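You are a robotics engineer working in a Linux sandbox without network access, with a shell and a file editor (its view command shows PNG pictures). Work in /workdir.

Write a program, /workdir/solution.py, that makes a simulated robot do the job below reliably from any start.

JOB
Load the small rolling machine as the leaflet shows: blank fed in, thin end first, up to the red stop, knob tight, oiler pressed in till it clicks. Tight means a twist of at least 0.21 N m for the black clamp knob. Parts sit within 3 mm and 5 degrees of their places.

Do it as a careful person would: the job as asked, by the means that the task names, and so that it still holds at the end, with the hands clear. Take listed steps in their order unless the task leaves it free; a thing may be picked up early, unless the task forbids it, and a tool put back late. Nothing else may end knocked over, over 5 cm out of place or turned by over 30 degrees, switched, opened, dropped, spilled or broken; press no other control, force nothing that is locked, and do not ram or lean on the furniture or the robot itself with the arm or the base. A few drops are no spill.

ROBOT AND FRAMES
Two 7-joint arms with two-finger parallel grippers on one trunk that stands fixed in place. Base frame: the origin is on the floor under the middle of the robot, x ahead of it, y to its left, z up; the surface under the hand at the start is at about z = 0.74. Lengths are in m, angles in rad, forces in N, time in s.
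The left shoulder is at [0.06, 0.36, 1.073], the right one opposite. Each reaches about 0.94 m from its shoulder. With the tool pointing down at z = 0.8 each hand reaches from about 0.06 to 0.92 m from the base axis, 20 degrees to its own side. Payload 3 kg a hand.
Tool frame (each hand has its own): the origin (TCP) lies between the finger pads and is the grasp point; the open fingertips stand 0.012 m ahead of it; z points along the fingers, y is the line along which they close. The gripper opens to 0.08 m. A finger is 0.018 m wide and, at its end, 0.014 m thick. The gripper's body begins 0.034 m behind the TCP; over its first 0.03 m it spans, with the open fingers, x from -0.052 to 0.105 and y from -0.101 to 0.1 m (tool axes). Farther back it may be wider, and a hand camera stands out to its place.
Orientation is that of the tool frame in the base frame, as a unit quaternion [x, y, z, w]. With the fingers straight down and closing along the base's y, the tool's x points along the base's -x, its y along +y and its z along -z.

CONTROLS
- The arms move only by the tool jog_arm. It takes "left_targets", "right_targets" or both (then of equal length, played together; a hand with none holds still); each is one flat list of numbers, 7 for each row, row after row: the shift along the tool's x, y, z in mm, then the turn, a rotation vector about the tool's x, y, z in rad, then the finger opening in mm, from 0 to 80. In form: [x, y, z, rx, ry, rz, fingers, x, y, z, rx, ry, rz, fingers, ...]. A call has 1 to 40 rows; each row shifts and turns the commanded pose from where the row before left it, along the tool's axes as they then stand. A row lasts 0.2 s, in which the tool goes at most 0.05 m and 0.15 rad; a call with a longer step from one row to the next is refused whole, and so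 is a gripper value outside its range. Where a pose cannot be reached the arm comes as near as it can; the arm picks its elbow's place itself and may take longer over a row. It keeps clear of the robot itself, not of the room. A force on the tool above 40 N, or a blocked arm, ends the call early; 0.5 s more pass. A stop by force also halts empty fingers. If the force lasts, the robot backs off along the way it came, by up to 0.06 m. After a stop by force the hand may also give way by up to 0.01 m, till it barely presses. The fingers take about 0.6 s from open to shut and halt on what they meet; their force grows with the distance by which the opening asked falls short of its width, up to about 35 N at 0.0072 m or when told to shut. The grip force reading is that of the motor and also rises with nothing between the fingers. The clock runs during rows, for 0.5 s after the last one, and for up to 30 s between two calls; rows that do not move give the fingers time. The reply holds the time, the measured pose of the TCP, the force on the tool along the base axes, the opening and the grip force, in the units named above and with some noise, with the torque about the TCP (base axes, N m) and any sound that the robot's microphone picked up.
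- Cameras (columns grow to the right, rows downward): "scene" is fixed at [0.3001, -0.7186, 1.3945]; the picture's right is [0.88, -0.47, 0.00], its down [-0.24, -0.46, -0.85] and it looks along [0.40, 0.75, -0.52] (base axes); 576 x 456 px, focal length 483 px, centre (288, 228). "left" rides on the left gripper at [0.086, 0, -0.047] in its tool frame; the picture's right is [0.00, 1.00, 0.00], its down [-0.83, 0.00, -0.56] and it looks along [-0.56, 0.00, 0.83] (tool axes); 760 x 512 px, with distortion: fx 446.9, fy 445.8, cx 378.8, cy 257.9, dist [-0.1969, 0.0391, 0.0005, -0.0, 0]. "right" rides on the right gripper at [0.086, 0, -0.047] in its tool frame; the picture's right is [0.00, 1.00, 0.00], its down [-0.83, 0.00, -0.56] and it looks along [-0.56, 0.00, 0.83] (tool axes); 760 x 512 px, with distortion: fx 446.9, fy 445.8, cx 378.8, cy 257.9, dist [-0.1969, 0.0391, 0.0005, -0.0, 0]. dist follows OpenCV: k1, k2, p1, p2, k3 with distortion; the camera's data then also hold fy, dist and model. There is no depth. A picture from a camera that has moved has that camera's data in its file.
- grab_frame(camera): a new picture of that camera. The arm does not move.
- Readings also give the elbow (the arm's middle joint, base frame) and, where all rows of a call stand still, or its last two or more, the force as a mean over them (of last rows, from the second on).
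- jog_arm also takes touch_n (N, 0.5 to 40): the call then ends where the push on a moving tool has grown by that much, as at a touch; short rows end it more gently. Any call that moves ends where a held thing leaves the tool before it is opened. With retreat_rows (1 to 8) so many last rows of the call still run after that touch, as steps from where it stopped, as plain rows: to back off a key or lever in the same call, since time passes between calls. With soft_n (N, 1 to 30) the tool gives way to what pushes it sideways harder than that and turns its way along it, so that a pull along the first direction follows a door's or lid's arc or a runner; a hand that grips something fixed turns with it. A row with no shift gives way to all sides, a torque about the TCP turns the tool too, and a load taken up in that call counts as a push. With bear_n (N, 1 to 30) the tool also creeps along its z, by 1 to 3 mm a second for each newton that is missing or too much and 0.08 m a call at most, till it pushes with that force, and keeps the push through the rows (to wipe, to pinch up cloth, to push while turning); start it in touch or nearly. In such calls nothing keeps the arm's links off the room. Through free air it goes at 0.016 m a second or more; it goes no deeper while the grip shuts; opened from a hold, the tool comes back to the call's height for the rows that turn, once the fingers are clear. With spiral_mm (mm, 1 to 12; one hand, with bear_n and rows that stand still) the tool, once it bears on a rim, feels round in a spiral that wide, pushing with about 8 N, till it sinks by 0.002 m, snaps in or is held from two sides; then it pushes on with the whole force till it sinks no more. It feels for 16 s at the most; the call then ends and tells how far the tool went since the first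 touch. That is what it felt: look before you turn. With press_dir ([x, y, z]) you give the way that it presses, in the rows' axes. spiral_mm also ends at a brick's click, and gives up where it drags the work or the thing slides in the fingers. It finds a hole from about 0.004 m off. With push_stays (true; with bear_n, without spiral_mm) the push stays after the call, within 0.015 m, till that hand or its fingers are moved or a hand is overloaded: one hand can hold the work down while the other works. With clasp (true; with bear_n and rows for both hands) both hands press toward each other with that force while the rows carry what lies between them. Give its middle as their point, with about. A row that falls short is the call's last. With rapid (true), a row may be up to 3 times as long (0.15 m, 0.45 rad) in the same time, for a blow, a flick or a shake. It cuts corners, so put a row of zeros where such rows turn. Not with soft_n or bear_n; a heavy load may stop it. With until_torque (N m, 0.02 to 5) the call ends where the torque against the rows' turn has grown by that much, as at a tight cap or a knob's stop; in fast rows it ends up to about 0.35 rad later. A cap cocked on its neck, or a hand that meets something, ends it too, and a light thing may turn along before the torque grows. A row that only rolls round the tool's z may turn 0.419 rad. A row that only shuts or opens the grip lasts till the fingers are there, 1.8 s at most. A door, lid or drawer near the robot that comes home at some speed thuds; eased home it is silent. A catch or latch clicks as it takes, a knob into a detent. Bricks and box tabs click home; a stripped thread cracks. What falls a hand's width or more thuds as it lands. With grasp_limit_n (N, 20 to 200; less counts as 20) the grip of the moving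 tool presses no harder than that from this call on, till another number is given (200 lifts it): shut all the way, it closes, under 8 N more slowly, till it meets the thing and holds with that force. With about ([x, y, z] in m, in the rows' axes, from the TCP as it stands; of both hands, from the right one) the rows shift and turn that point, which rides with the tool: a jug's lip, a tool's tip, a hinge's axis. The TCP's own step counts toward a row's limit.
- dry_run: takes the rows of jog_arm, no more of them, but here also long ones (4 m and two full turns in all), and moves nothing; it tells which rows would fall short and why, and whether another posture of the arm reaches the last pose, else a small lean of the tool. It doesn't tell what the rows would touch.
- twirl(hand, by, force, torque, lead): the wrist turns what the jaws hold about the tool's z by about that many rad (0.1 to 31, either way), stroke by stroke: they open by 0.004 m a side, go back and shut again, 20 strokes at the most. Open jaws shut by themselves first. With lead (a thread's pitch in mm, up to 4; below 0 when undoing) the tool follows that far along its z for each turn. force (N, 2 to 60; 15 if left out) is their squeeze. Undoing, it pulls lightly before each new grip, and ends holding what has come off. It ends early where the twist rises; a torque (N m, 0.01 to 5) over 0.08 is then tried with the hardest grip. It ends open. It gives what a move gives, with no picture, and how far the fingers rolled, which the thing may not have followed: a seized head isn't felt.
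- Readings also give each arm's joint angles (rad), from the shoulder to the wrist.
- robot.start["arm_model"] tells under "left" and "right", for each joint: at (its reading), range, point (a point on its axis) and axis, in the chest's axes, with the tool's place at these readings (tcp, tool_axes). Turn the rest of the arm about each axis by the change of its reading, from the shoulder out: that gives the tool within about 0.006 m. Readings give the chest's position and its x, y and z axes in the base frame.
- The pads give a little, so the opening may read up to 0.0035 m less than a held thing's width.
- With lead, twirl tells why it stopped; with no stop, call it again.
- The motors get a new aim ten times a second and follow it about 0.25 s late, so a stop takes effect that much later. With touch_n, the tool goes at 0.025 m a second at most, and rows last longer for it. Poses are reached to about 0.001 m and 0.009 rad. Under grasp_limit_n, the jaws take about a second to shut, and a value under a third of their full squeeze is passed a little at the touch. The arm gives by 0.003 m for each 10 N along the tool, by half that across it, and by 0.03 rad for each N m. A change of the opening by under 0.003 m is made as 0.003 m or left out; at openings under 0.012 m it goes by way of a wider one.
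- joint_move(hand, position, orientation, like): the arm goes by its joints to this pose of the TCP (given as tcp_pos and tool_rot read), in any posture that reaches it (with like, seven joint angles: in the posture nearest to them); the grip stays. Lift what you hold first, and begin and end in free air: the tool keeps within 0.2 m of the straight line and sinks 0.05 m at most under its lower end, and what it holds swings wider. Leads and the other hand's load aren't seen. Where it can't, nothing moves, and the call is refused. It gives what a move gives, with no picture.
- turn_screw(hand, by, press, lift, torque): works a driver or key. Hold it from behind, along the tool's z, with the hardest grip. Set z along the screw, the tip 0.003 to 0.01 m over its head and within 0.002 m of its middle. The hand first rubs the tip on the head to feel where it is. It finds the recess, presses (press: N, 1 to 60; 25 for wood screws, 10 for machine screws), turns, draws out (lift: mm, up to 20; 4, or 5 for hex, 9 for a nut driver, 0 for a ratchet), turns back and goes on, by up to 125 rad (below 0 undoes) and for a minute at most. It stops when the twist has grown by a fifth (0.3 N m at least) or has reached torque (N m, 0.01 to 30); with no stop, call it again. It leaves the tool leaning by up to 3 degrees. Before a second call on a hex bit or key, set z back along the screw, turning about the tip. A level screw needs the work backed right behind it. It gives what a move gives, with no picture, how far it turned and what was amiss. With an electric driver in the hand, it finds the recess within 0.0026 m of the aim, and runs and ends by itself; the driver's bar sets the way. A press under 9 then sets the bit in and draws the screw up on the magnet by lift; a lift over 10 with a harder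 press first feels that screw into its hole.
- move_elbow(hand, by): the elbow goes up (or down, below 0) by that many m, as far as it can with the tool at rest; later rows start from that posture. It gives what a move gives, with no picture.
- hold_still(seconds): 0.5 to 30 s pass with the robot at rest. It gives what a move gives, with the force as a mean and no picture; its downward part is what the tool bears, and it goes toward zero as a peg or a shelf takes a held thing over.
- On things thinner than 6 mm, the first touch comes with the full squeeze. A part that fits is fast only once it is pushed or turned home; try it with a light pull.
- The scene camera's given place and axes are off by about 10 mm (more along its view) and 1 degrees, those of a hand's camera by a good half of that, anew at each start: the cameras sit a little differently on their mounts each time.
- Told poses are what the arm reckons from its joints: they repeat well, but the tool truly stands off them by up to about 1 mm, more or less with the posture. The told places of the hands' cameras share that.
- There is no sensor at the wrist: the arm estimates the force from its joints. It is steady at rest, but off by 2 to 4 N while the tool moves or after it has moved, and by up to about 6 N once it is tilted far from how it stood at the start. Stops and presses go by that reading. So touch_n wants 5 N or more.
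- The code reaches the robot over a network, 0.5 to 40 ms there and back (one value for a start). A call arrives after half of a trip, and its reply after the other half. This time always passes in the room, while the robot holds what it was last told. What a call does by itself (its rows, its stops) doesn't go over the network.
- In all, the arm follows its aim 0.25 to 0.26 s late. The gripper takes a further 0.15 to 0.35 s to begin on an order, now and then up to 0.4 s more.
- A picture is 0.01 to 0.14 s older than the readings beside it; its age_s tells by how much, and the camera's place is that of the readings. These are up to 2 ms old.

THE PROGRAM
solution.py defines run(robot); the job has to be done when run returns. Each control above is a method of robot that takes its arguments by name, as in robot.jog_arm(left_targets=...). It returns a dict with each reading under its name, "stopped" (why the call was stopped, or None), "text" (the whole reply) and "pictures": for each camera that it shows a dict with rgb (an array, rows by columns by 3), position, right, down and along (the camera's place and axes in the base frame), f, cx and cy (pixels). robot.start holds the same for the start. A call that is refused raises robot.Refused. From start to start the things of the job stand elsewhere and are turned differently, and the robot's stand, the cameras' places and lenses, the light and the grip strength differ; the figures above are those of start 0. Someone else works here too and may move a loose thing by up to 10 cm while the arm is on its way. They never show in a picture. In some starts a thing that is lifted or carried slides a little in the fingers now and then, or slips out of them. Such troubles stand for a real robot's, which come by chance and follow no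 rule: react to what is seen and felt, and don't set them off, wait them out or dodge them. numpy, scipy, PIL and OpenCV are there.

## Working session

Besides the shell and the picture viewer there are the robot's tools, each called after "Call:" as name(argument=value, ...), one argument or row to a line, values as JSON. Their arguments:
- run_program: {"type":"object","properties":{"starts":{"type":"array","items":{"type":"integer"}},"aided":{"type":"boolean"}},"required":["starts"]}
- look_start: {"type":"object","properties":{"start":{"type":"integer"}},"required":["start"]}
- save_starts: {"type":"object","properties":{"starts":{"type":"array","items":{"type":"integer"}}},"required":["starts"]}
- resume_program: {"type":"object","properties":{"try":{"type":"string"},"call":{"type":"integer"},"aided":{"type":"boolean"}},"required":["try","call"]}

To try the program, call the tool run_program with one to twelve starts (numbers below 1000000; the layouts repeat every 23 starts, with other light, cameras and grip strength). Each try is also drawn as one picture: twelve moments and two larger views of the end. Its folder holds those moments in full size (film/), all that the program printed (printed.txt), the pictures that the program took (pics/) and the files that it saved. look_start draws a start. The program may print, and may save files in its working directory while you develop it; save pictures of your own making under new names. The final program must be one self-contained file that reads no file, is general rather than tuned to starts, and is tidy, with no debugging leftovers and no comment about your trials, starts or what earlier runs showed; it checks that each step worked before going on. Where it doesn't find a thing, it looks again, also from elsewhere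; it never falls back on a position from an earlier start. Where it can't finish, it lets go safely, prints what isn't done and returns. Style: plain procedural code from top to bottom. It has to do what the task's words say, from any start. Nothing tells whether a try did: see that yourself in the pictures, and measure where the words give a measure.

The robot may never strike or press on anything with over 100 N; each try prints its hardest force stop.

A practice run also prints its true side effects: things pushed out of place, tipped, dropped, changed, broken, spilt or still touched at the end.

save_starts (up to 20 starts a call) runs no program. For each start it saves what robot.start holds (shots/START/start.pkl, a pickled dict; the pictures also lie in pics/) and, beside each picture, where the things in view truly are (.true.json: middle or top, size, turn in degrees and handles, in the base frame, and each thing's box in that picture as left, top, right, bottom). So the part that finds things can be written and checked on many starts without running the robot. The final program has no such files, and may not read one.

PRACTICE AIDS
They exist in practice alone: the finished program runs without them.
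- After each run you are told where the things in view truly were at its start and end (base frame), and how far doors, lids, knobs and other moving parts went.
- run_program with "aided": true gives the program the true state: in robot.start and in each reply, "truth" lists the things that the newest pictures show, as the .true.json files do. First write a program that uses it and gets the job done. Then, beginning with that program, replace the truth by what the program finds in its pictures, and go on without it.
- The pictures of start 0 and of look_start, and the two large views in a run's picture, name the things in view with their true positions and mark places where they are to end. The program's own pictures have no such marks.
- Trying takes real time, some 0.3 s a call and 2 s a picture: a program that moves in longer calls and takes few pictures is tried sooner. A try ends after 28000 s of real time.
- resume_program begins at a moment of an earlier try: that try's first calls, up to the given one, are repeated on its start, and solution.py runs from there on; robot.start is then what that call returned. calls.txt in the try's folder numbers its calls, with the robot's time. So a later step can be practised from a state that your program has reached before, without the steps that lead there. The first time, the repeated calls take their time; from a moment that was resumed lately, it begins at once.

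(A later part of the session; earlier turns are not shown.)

```bash
cd /workdir; cat src/50_move.py src/60_find.py
```

```text
# ---------------------------------------------------------------- moving and looking

LINK = {}                             # the robot and its newest readings
JAWS = {"left": 80.0, "right": 80.0}  # the opening last asked of each hand
AIM = {}                              # the pose last asked of each hand
HEARD = []                            # what the microphone has picked up
OTHER = {"left": "right", "right": "left"}


class Trouble(Exception):
    """A step did not go as it should."""


def order(control, **arguments):
    try:
        LINK["reply"] = getattr(LINK["robot"], control)(**arguments)
    except LINK["robot"].Refused as refusal:
        raise Trouble(f"{control} was refused: {refusal}")
    HEARD.append(str(LINK["reply"].get("heard", "")))
    return LINK["reply"]


def reading(hand, name):
    return np.array(LINK["reply"][f"{hand}_{name}"], float)


def tool_pose(hand):
    return frame(reading(hand, "tcp_pos") * 1000, Rotation.from_quat(reading(hand, "tool_rot")).as_matrix())


def width(hand):
    return float(reading(hand, "grip_width")) * 1000


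def follow(hand, poses, still=0, **options):
    """Leads the tool through the poses, and tells why it was stopped, if it was."""
    path = [AIM[hand]] + list(poses)
    steps = [inv(a) @ b for a, b in zip(path, poses)] + [np.eye(4)] * still
    rows = np.array([[*step[:3, 3], *rotvec(step), JAWS[hand]] for step in steps])
    AIM[hand] = path[-1]
    for first in range(0, len(rows), 40):
        reply = order("jog_arm", **{f"{hand}_targets": rows[first:first + 40].ravel().tolist()}, **options)
        if "row's line" in reply["text"]:
            on_line = [pose for a, b in zip(path, poses) for pose in [a] + line(a, b, 0.1, 0.002)]
            AIM[hand] = min(on_line, key=lambda pose, now=tool_pose(hand): np.hypot(*miss(pose, now)))
        elif reply["stopped"] or "out of reach" in reply["text"]:
            AIM[hand] = tool_pose(hand)
        else:
            continue
        break
    if hand in HELD and (width(hand) < 4 or "left the tool" in reply["text"]):
        name = HELD.pop(hand)[0]
        LAST_SEEN[name] = tool_pose(hand)[:3, 3]
        raise Trouble(f"the {name} has slipped out of the fingers")
    return reply["stopped"]


def set_jaws(hand, opening):
    JAWS[hand] = float(np.clip(opening, 0, 80))
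    follow(hand, [], still=2)


def miss(a, b):
    """How far two poses lie apart, in mm and in degrees."""
    return np.linalg.norm(a[:3, 3] - b[:3, 3]), np.degrees(np.linalg.norm(rotvec(inv(a) @ b)))


def move(hand, poses, still=0):
    """A move through free air, which has to arrive."""
    stopped = follow(hand, poses, still)
    distance, angle = miss(tool_pose(hand), poses[-1])
    if stopped or distance > 12 or angle > 5:
        raise Trouble(f"the {hand} hand did not arrive ({stopped or 'out of reach'})")
    now, aim = tool_pose(hand), AIM[hand]     # the arm rounds its aim; a larger gap is an error in the note of it
    gap, twist = now[:3, 3] - aim[:3, 3], rotvec(now @ inv(aim))
    AIM[hand] = frame(now[:3, 3] - gap.clip(-0.6, 0.6), rot(-twist.clip(-0.006, 0.006)) @ now[:3, :3])


def load_points(hand):
    """Points on the fingers and on what they hold, in the tool's frame."""
    points = finger_points(max(width(hand), JAWS[hand]))
    if hand in HELD:
        name, in_hand = HELD[hand]
        points = np.vstack([points, carry(in_hand, skin(model_of(name)["solids"], 8.0))])
    return points


def route(hand, start, end):
    """The way from one pose to another: straight up, across above everything, and straight down."""
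    across = sweep(hand, start, end)
    points = np.concatenate([body_points(hand, across), carry_all(across, load_points(hand))], 1)
    floor = height_at(obstacle_map(surroundings())[..., -1], points) + 15
    lift = (np.maximum(floor, SCENE["bench"] + TRAVEL_Z) - points[..., 2]).max(1)
    across[:, 2, 3] = np.maximum(across[:, 2, 3], (across[:, 2, 3] + lift).max())
    across = sweep(hand, across[0], across[-1])
    return line(start, across[0]) + list(across[1:]) + line(across[-1], end)


def parking(hand):
    return shift(SHOULDER[hand][0] + 330, SHOULDER[hand][1] * 1.3, SCENE["bench"] + 330) @ DOWN


def park(hand):
    if miss(tool_pose(hand), parking(hand))[0] > 30:
        move(hand, route(hand, AIM[hand], parking(hand)))


def travel(hand, target):
    park(OTHER[hand])
    move(hand, route(hand, AIM[hand], target), still=1)


def snap(hand):
    picture = LINK["robot"].grab_frame(camera=hand)["pictures"][hand]
    return make_view(hand, picture, tool_pose(hand), width(hand))


CAMERA_IN_TOOL = shift(86, 0, -47) @ turn(EY, -34.2) @ turn(EZ, 90)


def viewpoints(target, azimuths, elevations, distance):
    """Tool poses whose camera looks at the target along each of these azimuths, down by each of these elevations."""
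    return np.array([frame(target) @ turn(EZ, a) @ turn(EY, 90 + e) @ turn(EZ, 90) @ shift(0, 0, -distance)
                     @ inv(CAMERA_IN_TOOL) for a, e in zip(azimuths, elevations)])


def look_at(hand, target, azimuth, elevation, distance):
    """A picture of the target, from as near to the wished side as the arm gets."""
    sideways, up = (g.ravel() for g in np.meshgrid(np.arange(-90, 91, 10), np.arange(-30, 21, 5)))
    tools = viewpoints(target, azimuth + sideways, elevation + up, distance)
    cost = strain(hand, tools) + (sideways / 25) ** 2 + (up / 10) ** 2
    points = np.concatenate([body_points(hand, tools), carry_all(tools, load_points(hand))], 1)
    floor = np.maximum(height_at(obstacle_map(surroundings())[..., -1], points) + 15, SCENE["bench"] + TRAVEL_Z)
    cost[(points[..., 2] < floor).any(1)] = np.inf
    if np.isinf(cost.min()):
        return []
    JAWS[hand] = 80.0
    travel(hand, tools[cost.argmin()])
    return [snap(hand)]


# For each hand: the point of the machine's frame to look at, the azimuth, the elevation and the distance.
SURVEY = {"right": [((-60, -330, 0), -60, 62, 400), ((-80, -320, 0), 0, 66, 400), ((-40, -220, 0), 75, 55, 390),
                    ((-10, -140, 20), 35, 78, 330), ((0, -100, 40), 5, 42, 300)],
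          "left": [((-60, 180, 0), 55, 62, 400), ((-90, 170, 0), 0, 66, 400), ((-60, 110, 0), -75, 58, 400),
                   ((-20, -30, 20), -35, 78, 330), ((0, -60, 40), -5, 42, 300)]}


def survey():
    views = []
    for hand, looks in SURVEY.items():
        for point, *side in looks:
            views += look_at(hand, carry(SCENE["machine"], point), *side)
    return views


def connect(robot):
    """Takes in the robot's stand; gives the pictures of the start."""
    LINK.update(robot=robot, reply=robot.start)
    chest = frame(np.array(robot.start["chest position"]) * 1000, np.array(robot.start["chest axes"], float).T)
    for hand in JAWS:
        AIM[hand] = tool_pose(hand)
        SHOULDER[hand] = carry(chest, np.array(robot.start["arm_model"][hand]["point"][1]) * 1000)
    return [make_view(hand, robot.start["pictures"][hand], tool_pose(hand), width(hand)) for hand in JAWS]

# ---------------------------------------------------------------- finding the parts

VOXEL = 3.0
ROUGH = [(3, 8), (3, 4), (3, 0), (2, 0)]
PAINTED = {k: skin([MODELS[k]["solids"][i] for i in solids], 7.0) for k, (_, solids) in PAINT.items()}
BODY_MIDDLE = {"pusher": (0, 0, 34), "oiler": (0, 0, 30)}
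SKINS = {k: skin(model["solids"], 5.0) for k, model in MODELS.items()}


def stance(part_kind, axis, degrees):
    """The part as it lies on a level top, with its middle over the origin."""
    pose = turn(axis, degrees)
    middle = carry(pose, MODELS[part_kind]["middle"])
    return shift(-middle[0], -middle[1], -carry(pose, MODELS[part_kind]["corners"])[:, 2].min()) @ pose


def middle_of(name, pose=None):
    return carry(PARTS[name] if pose is None else pose, model_of(name)["middle"])


def blind_spots(view, colour):
    """The pixels in which the machine or the leaflet may pass for a part of that colour."""
    if "fixed" not in view:
        view["fixed"] = outline_mask(view, surroundings(*PARTS), 2)
    return view["fixed"] & (colour in ("black", "grey"))


def colour_share(views, colour, points, blinds):
    votes = [colour_votes(view, colour, points, blind) for view, blind in zip(views, blinds)]
    return np.sum([v[0] for v in votes], 0) / (np.sum([v[1] for v in votes], 0) + 0.3)


def in_sight(view, points, others):
    """Which of these points none of the other things hides."""
    seen = np.ones(len(points), bool)
    for model, pose in others:
        seen[seen] = ~hidden_by(model, pose, points[seen], camera(view)[:3, 3])
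    return seen


def colour_match(part_kind, pose, views, others):
    """How much of the part's unhidden outline its colour fills, less what spills over it: 0 to 1."""
    colour, painted = PAINT[part_kind]
    solids = [MODELS[part_kind]["solids"][i] for i in painted]
    filled, total = 0, 1
    for view in views:
        outlines = [project(view, carry(pose, part["corners"]))[0].round().astype(np.int32) for part in solids]
        low = (np.vstack(outlines).min(0) - 14).clip(0)
        crop = np.s_[low[1]:max(np.vstack(outlines)[:, 1].max() + 14, 0), low[0]:max(np.vstack(outlines)[:, 0].max() + 14, 0)]
        shown, free = colours(view)[colour][crop], view["free"][crop]
        if shown.size:
            inside = np.zeros(shown.shape, np.uint8)
            for outline in outlines:
                cv2.fillConvexPoly(inside, cv2.convexHull(outline - low.astype(np.int32)), 1)
            around = (widened(inside, 12) > widened(inside, 2)) & ~blind_spots(view, colour)[crop]
            area = (free & (inside > 0)).sum() * in_sight(view, carry(pose, PAINTED[part_kind][::2]), others).mean()
            filled += min((shown & free & (inside > 0)).sum(), area)
            total += area + (shown & free & around).sum()
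    return filled / total


def judge(part_kind, pose, views, others):
    """A fit with its merit (0 to 1) and its weight of evidence, by the part's edges and its colour."""
    support, count = edge_support(MODELS[part_kind], pose, views, others)
    match = colour_match(part_kind, pose, views, others)
    usual = abs(angle_between(pose[:3, 2], EZ) - STANCES[part_kind][0][1]) < 20
    return {"pose": pose, "merit": support * min(1.0, match / 0.5) * min(1.0, count / 40),
            "evidence": (support - 0.2) * count * match * (1.0 if usual else 0.85)}


def fit_lying(part_kind, pose, views, others, leaning=False):
    """Fits a part that lies still. Unless it may lean, its height and tilt are kept."""
    tilt = (6.0 if leaning else 0.05) / MODELS[part_kind]["radius"]
    spread = [6, 6, 4 if leaning else 0.4, tilt, tilt, 0.2]
    return judge(part_kind, refine(MODELS[part_kind], pose, views, others, spread, ROUGH), views, others)


def best_fit(part_kind, guesses, views, others):
    """The best of the fits from these guesses; a leaning one counts only where it is clearly better."""
    views = [v for v in views if project(v, carry(guesses[0], SKINS[part_kind]))[1].any()]
    if not views:
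        return {"pose": guesses[0], "merit": 0.0, "evidence": 0.0}
    level = max((fit_lying(part_kind, guess, views, others) for guess in guesses), key=lambda fit: fit["evidence"])
    leaning = fit_lying(part_kind, level["pose"], views, others, True)
    better = leaning["merit"] > level["merit"] + (0.06 if len(views) > 1 else 0.15)
    differs = max(angle_between(leaning["pose"][2, :3], level["pose"][2, :3]), abs(leaning["pose"][2, 3] - level["pose"][2, 3])) > 3
    return leaning if better and differs else level


def look_alikes(part_kind, pose):
    """The pose, and those that are easily taken for it: turned about the vertical, or end for end."""
    centre = frame(carry(pose, BODY_MIDDLE.get(part_kind, MODELS[part_kind]["middle"])))
    angles = (0, 30, 60) if part_kind == "stop" else (0, 20, 40) if part_kind == "knob" else (0, 180)
    return [centre @ turn(EZ, angle) @ inv(centre) @ pose for angle in angles]


def guesses_at(part_kind, spot, views, blinds, ground):
    """The poses near this spot that lay most of the part within its colour, for each way it can lie."""
    half = int((MODELS[part_kind]["radius"] + 24) / VOXEL)
    corner = np.array([*(spot - half * VOXEL), SCENE["bench"]])
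    size = np.array([2 * half + 1, 2 * half + 1, int((2 * MODELS[part_kind]["radius"] + 30) / VOXEL)]).clip(max=(99, 99, 54))
    share = colour_share(views, PAINT[part_kind][0], np.moveaxis(np.indices(size), 0, -1) * VOXEL + corner, blinds)
    share = ndimage.gaussian_filter(share, 0.7)
    span = 45 if part_kind == "stop" else 18
    offsets = np.mgrid[-span:span + 1:3, -span:span + 1:3, :1].reshape(3, -1).T + (*spot, SCENE["bench"])
    guesses = []
    for number, lie in enumerate(STANCES[part_kind]):
        period = 360 // SECTORS[part_kind] if lie[1] % 180 == 0 else 360
        tries = []
        for yaw in range(0, period, 4 if part_kind == "guard" else 10):
            pose = turn(EZ, yaw) @ stance(part_kind, *lie)
            lowest = carry(pose, SKINS[part_kind])
            lowest = lowest[lowest[:, 2] < 12][::3] + offsets[:, None]
            places = offsets + np.outer((height_at(ground, lowest) - lowest[..., 2]).max(1).clip(0), EZ)
            cells = np.round((carry(pose, PAINTED[part_kind][::2]) + places[:, None] - corner) / VOXEL).astype(int).clip(0, size - 1)
            gain = share[cells[..., 0], cells[..., 1], cells[..., 2]].mean(1)
            tries.append((gain.max(), shift(*places[gain.argmax()]) @ pose))
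        gains = np.array([t[0] for t in tries])
        peaks = [t for t, top in zip(tries, ndimage.maximum_filter1d(gains, 5, mode="wrap")) if t[0] >= top]
        guesses += sorted(peaks, key=lambda t: -t[0])[:2] + ([] if number or part_kind == "guard" else tries[::2])
    best = max(gain for gain, _ in guesses)
    return [pose for gain, pose in guesses if gain > max(0.75 * best, 0.15)]


def over_bench(points):
    cells = np.round((points[..., :2] - PLAN[0, 0]) / CELL).astype(int).clip(0, np.array(PLAN.shape[:2]) - 1)
    return SCENE["top"][cells[..., 0], cells[..., 1]]


def colour_hull(part_kind, views, others, corner, size, step):
    """On a grid of points, the share of the pictures that show the part's colour, of those that can see the point."""
    colour = PAINT[part_kind][0]
    points = np.moveaxis(np.indices(size), 0, -1) * step + corner
    votes = [colour_votes(view, colour, points, blind_spots(view, colour)) for view in views]
    highest = height_at(widened(height_map(others), 20), points) + 2 * MODELS[part_kind]["radius"]
    some = (np.sum([shown for shown, _ in votes], 0) >= 2) & over_bench(points) & (points[..., 2] < highest)
    able = np.array([counts[some] & in_sight(view, points[some], others) for view, (_, counts) in zip(views, votes)])
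    agree = (able & np.array([shown[some] for shown, _ in votes])).sum(0)
    share = np.zeros(size, np.float32)
    share[some] = np.where(agree >= 2, agree / (able.sum(0) + 0.2), 0)
    return share


def lumps(share, count):
    """The grid cells of the largest lumps in a colour hull."""
    labels = ndimage.label(ndimage.binary_dilation(share > 0.75, iterations=2))[0] * (share > 0.75)
    sizes = np.bincount(labels.ravel())[1:]
    return [np.argwhere(labels == 1 + k) for k in np.argsort(-sizes)[:count] if sizes[k] > max(5, 0.15 * sizes.max())]


def tumbled_guesses(part_kind, views, share, corner, cells):
    """Poses of any tilt in which a part lies within a lump of its colour and spans it in each picture."""
    painted = PAINTED[part_kind][::len(PAINTED[part_kind]) // 120 + 1]
    lump, centre = cells * VOXEL + corner, painted.mean(0)
    compass = ring(np.zeros(3), EZ, 1.0, 12)[:, :2].T
    spans = [(project(view, lump)[0] @ compass).max(0) for view in views]
    random = np.random.default_rng(0)

    def fill(axes, places):
        points = (painted - centre) @ axes.transpose(0, 2, 1) + places[:, None]
        within = ndimage.map_coordinates(share, np.moveaxis((points - corner) / VOXEL, -1, 0), order=1).mean(1)
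        short = [(span - (project(view, points)[0] @ compass).max(1)).clip(0).mean(1) for view, span in zip(views, spans)]
        return within - np.mean(short, 0) / 15

    axes, places = Rotation.random(400, random).as_matrix(), np.tile(lump.mean(0), (400, 1))
    score = fill(axes, places)
    for size in np.geomspace(10, 1, 70):
        new_axes = Rotation.from_rotvec(random.normal(0, size / MODELS[part_kind]["radius"], places.shape)).as_matrix() @ axes
        new_places = places + random.normal(0, size / 2, places.shape)
        new_score = fill(new_axes, new_places)
        better = new_score > score
        axes[better], places[better], score[better] = new_axes[better], new_places[better], new_score[better]
        kept = np.argsort(-score)[:int(len(score) * 0.985)]
        axes, places, score = axes[kept], places[kept], score[kept]
    guesses = []
    for pose in (frame(place, turned_axes) @ frame(-centre) for place, turned_axes in zip(places, axes)):
        if all(max(apart(part_kind, pose, other)) > 10 for other in guesses):
            guesses.append(pose)
    return guesses[:24]


def search_tumbled(part_kind, views, others, near):
    """Fits of a part that may have fallen near this spot and come to rest in any way."""
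    corner = np.array([*(near[:2] - 70 * VOXEL), SCENE["bench"]])
    share = colour_hull(part_kind, views, others, corner, (141, 141, 56), VOXEL)
    smooth, found = ndimage.gaussian_filter(share, 0.6), []
    for cells in lumps(share, 2):
        fits = [fit_lying(part_kind, guess, views, others, True) for guess in tumbled_guesses(part_kind, views, smooth, corner, cells)]
        fits = [fit_lying(part_kind, fit["pose"], views, others, True) for fit in sorted(fits, key=lambda f: -f["evidence"])[:8]]
        found.append(max(fits, key=lambda fit: fit["evidence"]))
    return found


def blank_guesses(views):
    """The blank shows as a long bright strip with nothing bright beside it, at whatever height it lies."""
    found = []
    for z in (7, 26, RAIL_Z + 7, AXIS_Z):
        grey = plan_view(views, "grey", SCENE["bench"] + z)
        strip = [(grey, (-150, 150, -4, 4), 1.0), (grey, (-150, 150, 12, 20), -0.6), (grey, (-150, 150, -20, -12), -0.6)]
        pose = best_overlay(strip, range(0, 180, 4), SCENE["bench"] + z)[1]
        yaw = np.degrees(np.arctan2(pose[1, 0], pose[0, 0]))
        found.append(best_overlay(strip, yaw + np.arange(-3, 4), SCENE["bench"] + z))
    return [pose @ turn(EZ, flip) @ turn(EZ, 90) @ turn(EX, 90) @ shift(0, 0, along)
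            for _, pose in sorted(found, key=lambda f: -f[0])[:3] for flip in (0, 180) for along in (-10, 0, 10)]


def search(part_kind, views, others, near=None):
    """Where the pictures show a part of this kind: a list of fits, the best first."""
    colour = PAINT[part_kind][0]
    if part_kind == "blank":
        groups = [blank_guesses(views)]
    else:
        blinds = [blind_spots(view, colour) for view in views]
        ground = cv2.erode(height_map(surroundings(*PARTS)), np.ones((7, 7)))
        heights = (118, 28) if part_kind == "guard" else (14, 38) if part_kind in ("rest", "pusher", "stop") else (15,)
        floor = height_at(ground, PLAN).clip(max=SCENE["bench"] + (0 if part_kind == "guard" else PLATE_Z))
        plan = ndimage.gaussian_filter(np.max([plan_view(views, colour, floor + z, blinds) for z in heights], 0), 2.0)
        if near is not None:
            plan[np.linalg.norm(PLAN - near[:2], axis=-1) > 160] = 0
        peaks = np.nonzero((plan >= ndimage.maximum_filter(plan, 11)) & (plan > max(0.2, 0.45 * plan.max())))
        spots = PLAN[peaks][np.argsort(-plan[peaks])][:6]
        groups = [guesses_at(part_kind, spot, views, blinds, ground) for spot in spots]
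    found = [best_fit(part_kind, guesses, views, others) for guesses in groups if guesses]
    found = [best_fit(part_kind, look_alikes(part_kind, fit["pose"]), views, others) for fit in found if fit["merit"] > 0.1]
    if near is not None:
        found += [{**fit, "evidence": 0.9 * fit["evidence"]} for fit in search_tumbled(part_kind, views, others, near)]
    for model, pose in others:
        found = [f for f in found if (depth_in(model, carry(inv(pose) @ f["pose"], PAINTED[part_kind])) > -2).mean() < 0.3]
    return sorted(found, key=lambda fit: -fit["evidence"])


def find_leaflet(views):
    """The leaflet by the edge where the bench's colour gives way to paper, then by its outline."""
    others = [(MACHINE, SCENE["machine"])]
    blinds = [outline_mask(view, others, 2) for view in views]
    bench = plan_view(views, "bench", SCENE["bench"], blinds)
    paper = plan_view(views, "grey", SCENE["bench"], blinds)
    paper[(PLAN[..., 0] < SCENE["machine"][0, 3] + 40)] = 0
    _, pose = best_overlay([(bench, (-24, -4, -210, 210), 1.0), (bench, (4, 60, -210, 210), -1.0), (paper, (4, 60, -210, 210), 0.5),
                            (bench, (0, 40, 215, 245), 0.3), (bench, (0, 40, -245, -215), 0.3)], range(-30, 31, 3), SCENE["bench"])
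    return refine(LEAFLET, pose, views, others, [10, 20, 0.1, 1e-3, 1e-3, 0.05], [(3, 20), (3, 10), (3, 4), (2, 0)])


def find_top(views):
    """Where the bench's top is, short of its edges."""
    patches, count = ndimage.label(ndimage.binary_opening(plan_view(views, "bench", SCENE["bench"]) > 0.45, iterations=2))
    sizes = np.bincount(patches.ravel())[1:]
    cells = np.argwhere(np.isin(patches, 1 + np.nonzero(sizes > 0.2 * sizes.max())[0]))
    top = cv2.fillConvexPoly(np.zeros(PLAN.shape[:2], np.uint8), cv2.convexHull(cells[:, ::-1].astype(np.int32)), 1)
    return ndimage.binary_erosion(top, iterations=4)
```

```bash
cd /workdir; cat src/70_plan.py; cat src/85_steps.py
```

```text
# ---------------------------------------------------------------- choosing a grasp

MOST_LEAN = 66.0
SPREADS = (8, 14, 24)                 # by how much the jaws may be opened beyond a part's width


def grasp_set(part_kind, pinches):
    """Grasps as tool poses in the part's frame, from (point, line of closing, width, cost, how far back the TCP may lie)."""
    poses, widths, costs = [], [], []
    for point, closing, span, cost, depths in pinches:
        hand = np.vstack([HAND_SKIN[HAND_SKIN[:, 2] > -110], finger_points(span + 5)])[::2]
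        for pitch, flip, depth in product(range(0, 360, 10), (0, 180), depths):
            pose = upright(frame(point), EY, closing) @ turn(EY, pitch) @ turn(EZ, flip) @ shift(0, 0, -depth)
            if depth_in(MODELS[part_kind], carry(pose, hand)).max() < -1.5:
                poses.append(pose), widths.append(span), costs.append(cost + 0.1 * depth)
    return {"poses": np.array(poses), "widths": np.array(widths), "costs": np.array(costs)}


def heading(degrees):
    return turn(EZ, degrees)[:3, 0]


GRASPS = {part_kind: grasp_set(part_kind, pinches) for part_kind, pinches in {
    "rest": [((0, 0, 36), EY, 24, 0.0, (0,)), ((0, 0, 46), EX, 40, 0.1, (0, 6)), ((0, 0, 30), EX, 40, 0.6, (0,)),
             ((12, 0, 51), EY, 24, 1.0, (0, 4, 7)), ((0, 0, 12), EX, 40, 1.0, (3,)), ((0, 0, 12), EY, 24, 1.0, (0,))],
    "stop": [((0, 0, 100.5), heading(yaw), 26, 0.0, (0, 7)) for yaw in range(0, 90, 15)]
            + [((0, 0, z), EX, 19.6, 1.0, (4,)) for z in (14, 44, 72)],
    "bush": [((0, 0, -6), EY, 34, 0.0, (0, 4, 10)), ((0, 0, 17), EY, 26, 0.5, (0, 6)), ((0, 0, 7), EZ, 38, 1.0, (0, 4, 8))],
    "blank": [((0, 0, z), EY, 14, abs(z + 6) / 16, (0, 3, 6, 8)) for z in (-42, -15, 20, 32, 48)],
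    "pusher": [((0, 0, 56), EX, 50, 0.0, (0, 5)), ((12, 0, 56), EY, 36, 0.3, (0, 5)), ((0, 0, 36), EX, 50, 1.0, (0,)),
               ((0, 0, 12), EX, 50, 1.0, (0,)), ((12, 0, 30), EY, 36, 1.0, (0,)), ((0, 0, 12), EY, 36, 1.0, (0,))],
    "knob": [((0, 0, 17), heading(yaw), 33, 0.0, (0, 3, 6)) for yaw in (0, 15, 30, 45)] + [((0, 0, 12), EZ, 24, 1.5, (3, 7))],
    "oiler": [((0, 0, 30), EY, 24, 0.0, (0, 3, 6, 8)), ((0, 0, 23), EY, 24, 1.5, (3, 6)), ((0, 0, 37), EY, 24, 1.0, (3, 6)),
              ((0, 0, 23), EZ, 46, 1.0, (2, 6))],
    "guard": [((0, 0, 119), heading(yaw), 24, 0.0, (0,)) for yaw in range(0, 180, 15)],
}.items()}


def twins(part_kind, pose):
    """All poses in which the part looks just as it does in this one."""
    if SECTORS[part_kind] == 36 and abs(pose[2, 2]) < 0.9:
        across = unit(np.cross(EZ, pose[:3, 2]))
        pose = frame(pose[:3, 3], np.c_[across, np.cross(pose[:3, 2], across), pose[:3, 2]])
    return np.array([pose @ turn(EZ, 360 * k / SECTORS[part_kind]) for k in range(SECTORS[part_kind])])


def ease(hand, tools):
    """The cost of each tool pose by its lean and by the arm's limits, there and lifted from there."""
    lean = np.degrees(np.arccos((-tools[:, 2, 2]).clip(-1, 1)))
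    lifted = tools.copy()
    lifted[:, 2, 3] = np.maximum(tools[:, 2, 3] + 60, SCENE["bench"] + 230)
    cost = np.maximum(strain(hand, tools), strain(hand, lifted)) + (lean / 35) ** 2 + 6 * tools[:, 2, 1] ** 2
    return np.where(lean < MOST_LEAN, cost, np.inf)


def above_bench(tools):
    lowest = (tools[..., 2, :3] @ HAND["corners"].T).min(-1) - 3
    return np.minimum(lowest, (tools[..., 2, :3] @ FINGER["corners"].T).min(-1)) + tools[..., 2, 3] > SCENE["bench"]


def room_for(hand, tools, widths, obstacles):
    """The cost of each tool pose by how near it comes to things, and the opening that keeps it clearest."""
    body = gap_of(obstacles, body_points(hand, tools), 0.7)
    sides = np.sign(finger_points(2)[:, 1:2]) * EY / 2
    gaps = np.array([gap_of(obstacles, carry_all(tools, finger_points(0) + (widths + spread).clip(max=80)[:, None, None] * sides), 0)
                     for spread in SPREADS])
    with np.errstate(divide="ignore"):
        cost = np.where(body >= 3, 12 / body, np.inf) + 5 / gaps.max(0).clip(max=8)
    return cost, (widths + np.array(SPREADS)[gaps.clip(max=8).argmax(0)]).clip(max=80)


def hand_fits(hand, tool, opening):
    """Whether the hand can stand at this pose with its jaws so far open."""
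    points = np.vstack([body_points(hand, tool[None])[0], carry(tool, finger_points(opening))])
    return np.isfinite(strain(hand, tool[None])[0]) and (points[:, 2] > height_at(height_map(surroundings()), points)).all()


def out_of_sight(tools, point, heights):
    """For each tool pose, whether something stands between its camera and this point."""
    eyes = carry_all(tools, CAMERA_IN_TOOL[None, :3, 3])
    sight = eyes + (point - eyes) * np.linspace(0, 0.85, 16)[:, None]
    return (height_at(heights, sight) > sight[..., 2]).any(1)


def options(name, poses, obstacles, sweeps=(), watched=None):
    """For each hand and grasp of a part at any of these poses: the least cost, with its tool pose and opening.

    Sweeps are further poses of the hand, each as a change in the base frame, one in the tool's, and the obstacles there;
    watched is a point that the camera should see, with the heights of what may hide it."""
    grasps = GRASPS[kind(name)]
    tools = np.vstack([twins(kind(name), pose) for pose in poses])[:, None] @ grasps["poses"]
    choices = {}
    for hand in JAWS:
        cost = np.where(above_bench(tools), ease(hand, tools.reshape(-1, 4, 4)).reshape(tools.shape[:2]), np.inf)
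        if watched is not None:
            cost += 2 * out_of_sight(tools.reshape(-1, 4, 4), *watched).reshape(cost.shape)
        cost[cost > np.sort(cost, 0)[:max(10, len(tools) // 3)][-1]] = np.inf
        opening = np.zeros(cost.shape)
        twin, grasp = np.nonzero(np.isfinite(cost))
        for first in range(0, len(twin), 100):
            some = twin[first:first + 100], grasp[first:first + 100]
            tight, opening[some] = room_for(hand, tools[some], grasps["widths"][some[1]], obstacles)
            for change, own_change, beside in sweeps:
                there = change @ tools[some] @ own_change
                tight = np.maximum(tight, room_for(hand, there, grasps["widths"][some[1]], beside)[0] + 0.3 * ease(hand, there))
            cost[some] += tight
        best = cost.argmin(0), np.arange(cost.shape[1])
        choices[hand] = {"cost": cost[best] + grasps["costs"] / 2, "tool": tools[best], "opening": opening[best], "back": 0}
    return choices


def options_at(name, pose):
    return options(name, [pose], obstacle_map(surroundings(name) + [(model_of(name), pose)]))


def least(choices):
    return min(choice["cost"].min() for choice in choices.values())


def start_options(name, left_out=()):
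    """The grasps of a part from above; failing those, the ones reached along the fingers, or else a little askew."""
    pose, middle, same = PARTS[name], middle_of(name), np.eye(4)
    with_part = obstacle_map(surroundings(name, *left_out) + [(model_of(name), pose)])
    choices = options(name, [pose], with_part)
    if np.isfinite(least(choices)):
        return choices
    without = obstacle_map(surroundings(name, *left_out))
    choices = options(name, [pose], without, [(same, shift(0, 0, -15), without), (same, shift(0, 0, -32), with_part)])
    if np.isfinite(least(choices)) or name in ("blank", "guard"):
        return {hand: {**choice, "cost": choice["cost"] + 3, "back": 32} for hand, choice in choices.items()}
    if abs(pose[2, 2]) < 0.35:
        pose = upright(frame(middle, pose[:3, :3]), EZ, unit(pose[:3, 2] * (1, 1, 0))) @ frame(-model_of(name)["middle"])
    choices = options(name, spun(pose, middle, (-18, -9, 0, 9, 18)), with_part)
    return {hand: {**choice, "cost": choice["cost"] + 4} for hand, choice in choices.items()}


def best_move(name, starts, ends):
    """The hand and the grasp that serve best at both ends of a move."""
    costs = {hand: starts[hand]["cost"] + ends[hand]["cost"] for hand in JAWS}
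    hand = min(costs, key=lambda h: costs[h].min())
    k = costs[hand].argmin()
    in_hand = inv(GRASPS[kind(name)]["poses"][k])
    return {"name": name, "hand": hand, "cost": costs[hand][k], "in_hand": in_hand, "width": GRASPS[kind(name)]["widths"][k],
            "start": starts[hand]["tool"][k] @ in_hand, "opening": starts[hand]["opening"][k], "back": starts[hand]["back"],
            "end": ends[hand]["tool"][k] @ in_hand, "release": ends[hand]["opening"][k]}


def free_spots(name, count):
    """Places on the bench, well apart, with the most room round them and near to the robot."""
    heights = height_map(surroundings(name))
    taken = (height_at(heights, PLAN) > SCENE["bench"] + 1) | ~SCENE["top"]
    for other in set(PARTS) - {name}:
        taken |= np.linalg.norm(PLAN - middle_of(other)[:2], axis=-1) < 15
    taken |= (np.abs(PLAN - carry(SCENE["machine"], (0, -200, 0))[:2]) < (60, 200)).all(-1)    # the lane of the feed
    room = ndimage.distance_transform_edt(~taken) * CELL
    needed = {"blank": 16, "guard": 55}.get(name, 35)
    away = np.min([np.linalg.norm(PLAN - SHOULDER[hand][:2], axis=-1) for hand in JAWS], 0)
    score = np.where(room > needed, room.clip(max=100) - 0.15 * (away - 620).clip(0) - 0.06 * np.abs(PLAN[..., 1]), -np.inf)
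    spots = []
    while len(spots) < count and np.isfinite(score.max()):
        spots.append(PLAN[np.unravel_index(score.argmax(), score.shape)])
        score[np.linalg.norm(PLAN - spots[-1], axis=-1) < 100] = -np.inf
    return spots


def set_down_poses(name):
    """Poses in which the part could be put down clear of everything, on the bench's top."""
    heights = widened(height_map(surroundings(name)), 12)
    for spot in free_spots(name, 8 if name in ("blank", "guard") else 5):
        for lie in STEADY[kind(name)]:
            for yaw in range(0, 360 // SECTORS[kind(name)] if lie[1] % 180 == 0 else 360, 30):
                pose = shift(*spot, SCENE["bench"]) @ turn(EZ, yaw) @ stance(kind(name), *lie)
                points = carry(pose, SKINS[kind(name)])
                if height_at(heights, points).max() < SCENE["bench"] + 1 and over_bench(points).all():
                    yield pose


def rough_costs(name, pose):
    """For each hand and grasp, the least cost of a part at this pose on an empty bench."""
    poses = twins(kind(name), pose)
    tools = poses[::3 if len(poses) > 6 else 1, None] @ GRASPS[kind(name)]["poses"]
    costs = np.full((2, *tools.shape[:2]), np.inf)
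    able = above_bench(tools) & (tools[..., 2, 2] < 0)
    costs[:, able] = [ease(hand, tools[able]) for hand in JAWS]
    return costs.min(1) + GRASPS[kind(name)]["costs"] / 2


def by_way_of_bench(name, starts, ends):
    """The best first move to a place on the bench, from where one more move, or else several, reach the goal."""
    poses, best = list(set_down_poses(name)), {"cost": np.inf}
    if not poses:
        return best
    rough = np.array([rough_costs(name, pose) for pose in poses])
    first, last = ((rough + [side[hand]["cost"] for hand in JAWS]).min((1, 2)) for side in (starts, ends))
    several = np.full(len(poses), np.inf)
    for _ in range(3):
        several = 15 + (rough + (rough + np.minimum(last, several)[:, None, None]).min(0)).min((1, 2))
    several = np.minimum(several, 99)
    estimates = first + np.minimum(last, several)
    for rank, k in enumerate(np.argsort(estimates)):
        if estimates[k] + 2 >= best["cost"] or rank >= (12 if best["cost"] < 30 else 40):
            break
        between = options_at(name, poses[k])
        move_there = best_move(name, starts, between)
        move_there["cost"] += min(best_move(name, between, ends)["cost"], several[k] + 2)
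        best = min(best, move_there, key=lambda plan: plan["cost"])
    return best

# ---------------------------------------------------------------- the steps of the leaflet

# For each kind of part: the way in which it enters its place, how far, and how far short of it the jaws let go.
ENTRY = {"rest": (-EZ, 6, 0), "stop": (-EZ, 12, 0), "bush": (EY, 26, 8), "blank": (-EZ, 14, 0), "pusher": (-EZ, 76, 0),
         "knob": (-EZ, 8, 8), "oiler": (-EZ, 9, 0), "guard": (-EZ, 12, 0)}
SIDEWAYS = pecks(1, 1, 0, 37)


def machine_way(way):
    return SCENE["machine"][:3, :3] @ way


def drop_off(name):
    """Where the jaws let go of the part."""
    way, _, short = ENTRY[kind(name)]
    return frame(-machine_way(way * short + EY * FEED * (name == "blank"))) @ place_of(name)


def in_place(name):
    return max(np.array(apart(name, PARTS[name], place_of(name))) / (3.2, 5.0)) < 1 or name == "knob" and started(name)


def started(name):
    """Whether the part is in its place, or on the way into it."""
    if name not in WAY_IN:
        return in_place(name)
    own, (first, last) = inv(place_of(name)) @ PARTS[name], WAY_IN[name]
    return np.hypot(*own[:2, 3]) < 3.5 and first < own[2, 3] < last and angle_between(own[:3, 2], EZ) < 6


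def end_options(name, left_out=()):
    """The grasps with which the part can be brought into its place, and the knob turned there."""
    way, depth, short = ENTRY[kind(name)]
    end, before = drop_off(name), -machine_way(way) * (depth - short + 4)
    others = surroundings(name, *left_out)
    changes = {"bush": [frame(before)], "knob": spun(np.eye(4), end[:3, 3], (-50, 50))}.get(name, ())
    poses = spun(end, end[:3, 3], range(0, 60, 10) if name == "knob" else (0,))
    return options(name, poses, obstacle_map(others + [(model_of(name), end)]),
                   [(change, np.eye(4), obstacle_map(others)) for change in changes], (end[:3, 3] + before, height_map(others)))


def watch(name, views, changes=(np.eye(4),)):
    """Fits a part on the machine to close views, trying these changes of its pose; gives the machine as seen there."""
    machine = steadied(views)
    fit = fit_near(name, [machine @ inv(SCENE["machine"]) @ PARTS[name] @ change for change in changes], views)
    log("   watch", name, "%.2f" % fit["merit"], p6(inv(machine @ PLACES[name]) @ nearest_twin(name, fit["pose"], place_of(name))))
    if fit["merit"] < SEEN:
        lose(name)
        raise Trouble(f"the {name} is not where it was left")
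    PARTS[name] = SCENE["machine"] @ inv(machine) @ fit["pose"]
    return machine


def widest_stroke(hand, tool, centre):
    """The longest clockwise turn, up to 210 degrees, that the hand can make about the stud, as tool poses."""
    tools = spun(tool, centre, np.arange(720, 0, -7.5))
    tight = room_for(hand, tools, np.full(len(tools), 33.0), obstacle_map(surroundings("knob")))[0]
    runs = ndimage.label((strain(hand, tools) < 2.5) & np.isfinite(tight))[0]
    stroke = tools[runs == np.bincount(runs, minlength=2)[1:].argmax() + 1]
    return stroke[max(len(stroke) - 29, 0) // 2:][:29]


def start_thread(plan):
    """Sets the held knob on the stud and turns it, till a light pull shows that the thread has caught."""
    hand = plan["hand"]
    stroke = widest_stroke(hand, tool_for(hand, plan["end"]), plan["end"][:3, 3])[:21]
    if len(stroke) < 5:
        raise Trouble("the hand cannot turn the knob as it holds it")
    for u, v, _ in SIDEWAYS[:5]:
        goal = shift(u, v, 0) @ bring({**plan, "end": stroke[0] @ HELD[hand][1]}, -EZ, 0)
        move(hand, [tool_for(hand, raised(goal, 3))])
        stopped = feel(hand, tool_for(hand, raised(goal, -3)), 6, 1.5)
        log("   on stud", bool(stopped), p6(inv(goal) @ held_pose(hand)), reading(hand, "force"), len(stroke))
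        follow(hand, spun(AIM[hand], goal[:3, 3], -7.5 * np.arange(1, len(stroke))), until_torque=0.5)
        low = tool_pose(hand)
        log("   turned", p6(inv(goal) @ held_pose(hand)), reading(hand, "force"))
        follow(hand, [low, raised(low, 2), raised(low, 4)], still=2)
        log("   pull", p6(inv(goal) @ held_pose(hand)), reading(hand, "force"))
        if tool_pose(hand)[2, 3] - low[2, 3] < 2.3:
            follow(hand, [low])
            return
    raise Trouble("the knob's thread does not catch")


def insert(plan):
    """Carries the held part to its opening and feels it in."""
    hand, name = plan["hand"], plan["name"]
    way, depth, short = ENTRY[kind(name)]
    way, depth = machine_way(way), depth - short
    goal = bring(plan, way, depth)
    if name == "blank":
        feel(hand, tool_for(hand, goal), 6)
    elif name == "bush":
        feel(hand, tool_for(hand, find_opening(hand, goal, way, depth, 13, SIDEWAYS)), 12)
    elif name == "pusher":
        goal = find_opening(hand, goal, way, depth, 8, SIDEWAYS)
        feel(hand, tool_for(hand, raised(goal, 12)), 15, 4)
        push_home(hand, find_opening(hand, goal, way, 6, 3.5, pecks(0, 0, 0.8, 7), (12, 0, 0)), way, 10)
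    elif name == "oiler":
        HEARD.clear()
        feel(hand, tool_for(hand, raised(find_opening(hand, goal, way, depth, 3.5, SIDEWAYS), -11)), 28, 1.5)
    else:
        tries = pecks(1, 1, 0.57, 60) if name == "guard" else SIDEWAYS
        push_home(hand, find_opening(hand, goal, way, depth, 3.5 if depth < 10 else 6, tries), way, 10)
    log("   left at", p6(inv(goal) @ held_pose(hand)), reading(hand, "force"))


def put_in(plan):
    """Leaves the held part in its place, or on the way into it, and sees that it stays there."""
    hand, name = plan["hand"], plan["name"]
    start_thread(plan) if name == "knob" else insert(plan)
    view = let_go(hand, plan["release"])
    changes = [shift(0, 0, z) for z in ((0, -4, 4, 8) if name in WAY_IN else (0,))]
    watch(name, [view] if shows(view, name) else views_round(middle_of(name)), changes)


def still_to_go(name):
    """How far a part that enters along its own axis stands short of its place."""
    return abs((inv(place_of(name)) @ PARTS[name])[2, 3])


def get_behind(name, rear, way, changes):
    """Sets the shut fingers behind a part, after a look at it; gives the hand and its pose when the part is home."""
    short = still_to_go(name)
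    cost, hand, tool = fingers_at(name, carry(place_of(name), [(0, 0, rear)]) - way * short, way, short)
    if np.isinf(cost):
        raise Trouble(f"the fingers cannot get at the {name}")
    home = frame(way * short) @ tool
    JAWS[hand] = 50.0
    travel(hand, hover(hand, frame(-way * 8) @ tool))
    view = snap(hand)
    if shows(view, name):
        home = watch(name, [view], changes) @ inv(SCENE["machine"]) @ home
    if not started(name):
        raise Trouble(f"the {name} does not lie as it should")
    behind = frame(-way * (still_to_go(name) + 8)) @ home
    set_jaws(hand, 0)
    move(hand, line(AIM[hand], hover(hand, behind)))
    lower(hand, behind)
    return hand, home


def stand_back(hand, name, way, changes):
    """Draws the fingers back from a part that they have pushed, and sees whether it is home."""
    move(hand, line(AIM[hand], frame(-way * 12) @ tool_pose(hand), 4))
    rise(hand)
    JAWS[hand] = 50.0
    follow(hand, [], still=2)
    PARTS[name] = place_of(name)
    views = [snap(hand)]
    watch(name, views if shows(views[0], name) else views_round(middle_of(name)), changes)
    if still_to_go(name) > 1.8:
        raise Trouble(f"the {name} is not yet home")


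def push_bush():
    way, changes = machine_way(EY), [shift(0, 0, z) for z in (0, -4, -8)]
    hand, home = get_behind("bush", -12, way, changes)
    stopped = feel(hand, frame(way * 7) @ home, 22)
    log("   bush pushed", stopped, p6(tool_pose(hand))[:3] - home[:3, 3], reading(hand, "force"))
    stand_back(hand, "bush", way, changes)


def feed_blank():
    way = machine_way(EY)
    changes = [shift(0, 0, z) @ turn(EX, flip) for flip in (0, 180) for z in (0, -4, 4, -8, 8, -14, 14, -20, 20)]
    hand, home = get_behind("blank", -150, way, changes)
    stopped = feel(hand, frame(-way * 5) @ home, 14, 4)
    log("   blank pushed", stopped, p6(tool_pose(hand))[:3] - home[:3, 3], reading(hand, "force"))
    PARTS["blank"] = frame(way * ((tool_pose(hand)[:3, 3] - home[:3, 3]) @ way)) @ place_of("blank")
    if stopped:
        raise Trouble("the blank sticks")
    feel(hand, frame(way * 0.6) @ home, 8, 2.8)
    log("   blank home", p6(tool_pose(hand))[:3] - home[:3, 3], reading(hand, "force"))
    stand_back(hand, "blank", way, changes[:5])


def tighten_knob():
    """Turns the knob stroke by stroke, till it is down on the pusher and no longer follows the fingers."""
    centre, turns = carry(place_of("knob"), (0, 0, 20)), [turn(EZ, yaw) for yaw in (0, 15, 30, 45)]
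    strokes = [(hand, widest_stroke(hand, frame(centre) @ DOWN @ turn(EY, lean), centre), abs(lean))
               for hand in JAWS for lean in (0, 10, -10, 20, -20, 30, -30)]
    hand, stroke, _ = max(strokes, key=lambda s: len(s[1]) - s[2] / 3)
    log("   strokes", hand, len(stroke), _)
    if len(stroke) < 5:
        raise Trouble("no hand can turn the knob")
    JAWS[hand] = 48.0
    travel(hand, hover(hand, stroke[0]))
    stroke = watch("knob", [snap(hand)], turns) @ inv(SCENE["machine"]) @ stroke
    lower(hand, stroke[0])
    watch("knob", [snap(hand)], turns)
    idle = 0
    for _ in range(80):
        before = PARTS["knob"]
        rows = len(stroke) - 1 if still_to_go("knob") > 1.5 else 12 if len(stroke) > 12 and not idle else 4
        set_jaws(hand, 0)
        stopped = follow(hand, stroke[1:rows + 1], until_torque=0.4)
        log("   stroke", rows, bool(stopped), reading(hand, "force"), reading(hand, "torque"), width(hand), reading(hand, "grip_force"))
        set_jaws(hand, 48)
        reached = int(np.argmin([miss(pose, tool_pose(hand))[1] for pose in stroke]))
        move(hand, stroke[reached::-1], still=1)
        watch("knob", [snap(hand)], turns)
        idle = idle + 1 if still_to_go("knob") < 1.2 and apart("knob", PARTS["knob"], before)[1] < 10 else 0
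        if idle == 2:
            mark_("tight")
            return rise(hand)
    raise Trouble("the knob does not get tight")


def clicked():
    return any(word in sound for sound in HEARD for word in ("snap", "click"))


def press_oiler():
    """Presses on the oiler's cap with the shut fingers, unless it has clicked already."""
    if not clicked():
        changes = [shift(0, 0, z) for z in (0, 3)]
        hand, home = get_behind("oiler", 46, -EZ, changes)
        stopped = feel(hand, raised(home, -14), 31, 1.2)
        log("   oiler pressed", stopped, p6(tool_pose(hand))[:3] - home[:3, 3], reading(hand, "force"))
        stand_back(hand, "oiler", -EZ, changes)
    if not clicked():
        raise Trouble("the oiler has not clicked")


FINISH = {"bush": push_bush, "blank": feed_blank, "knob": tighten_knob, "oiler": press_oiler}
```

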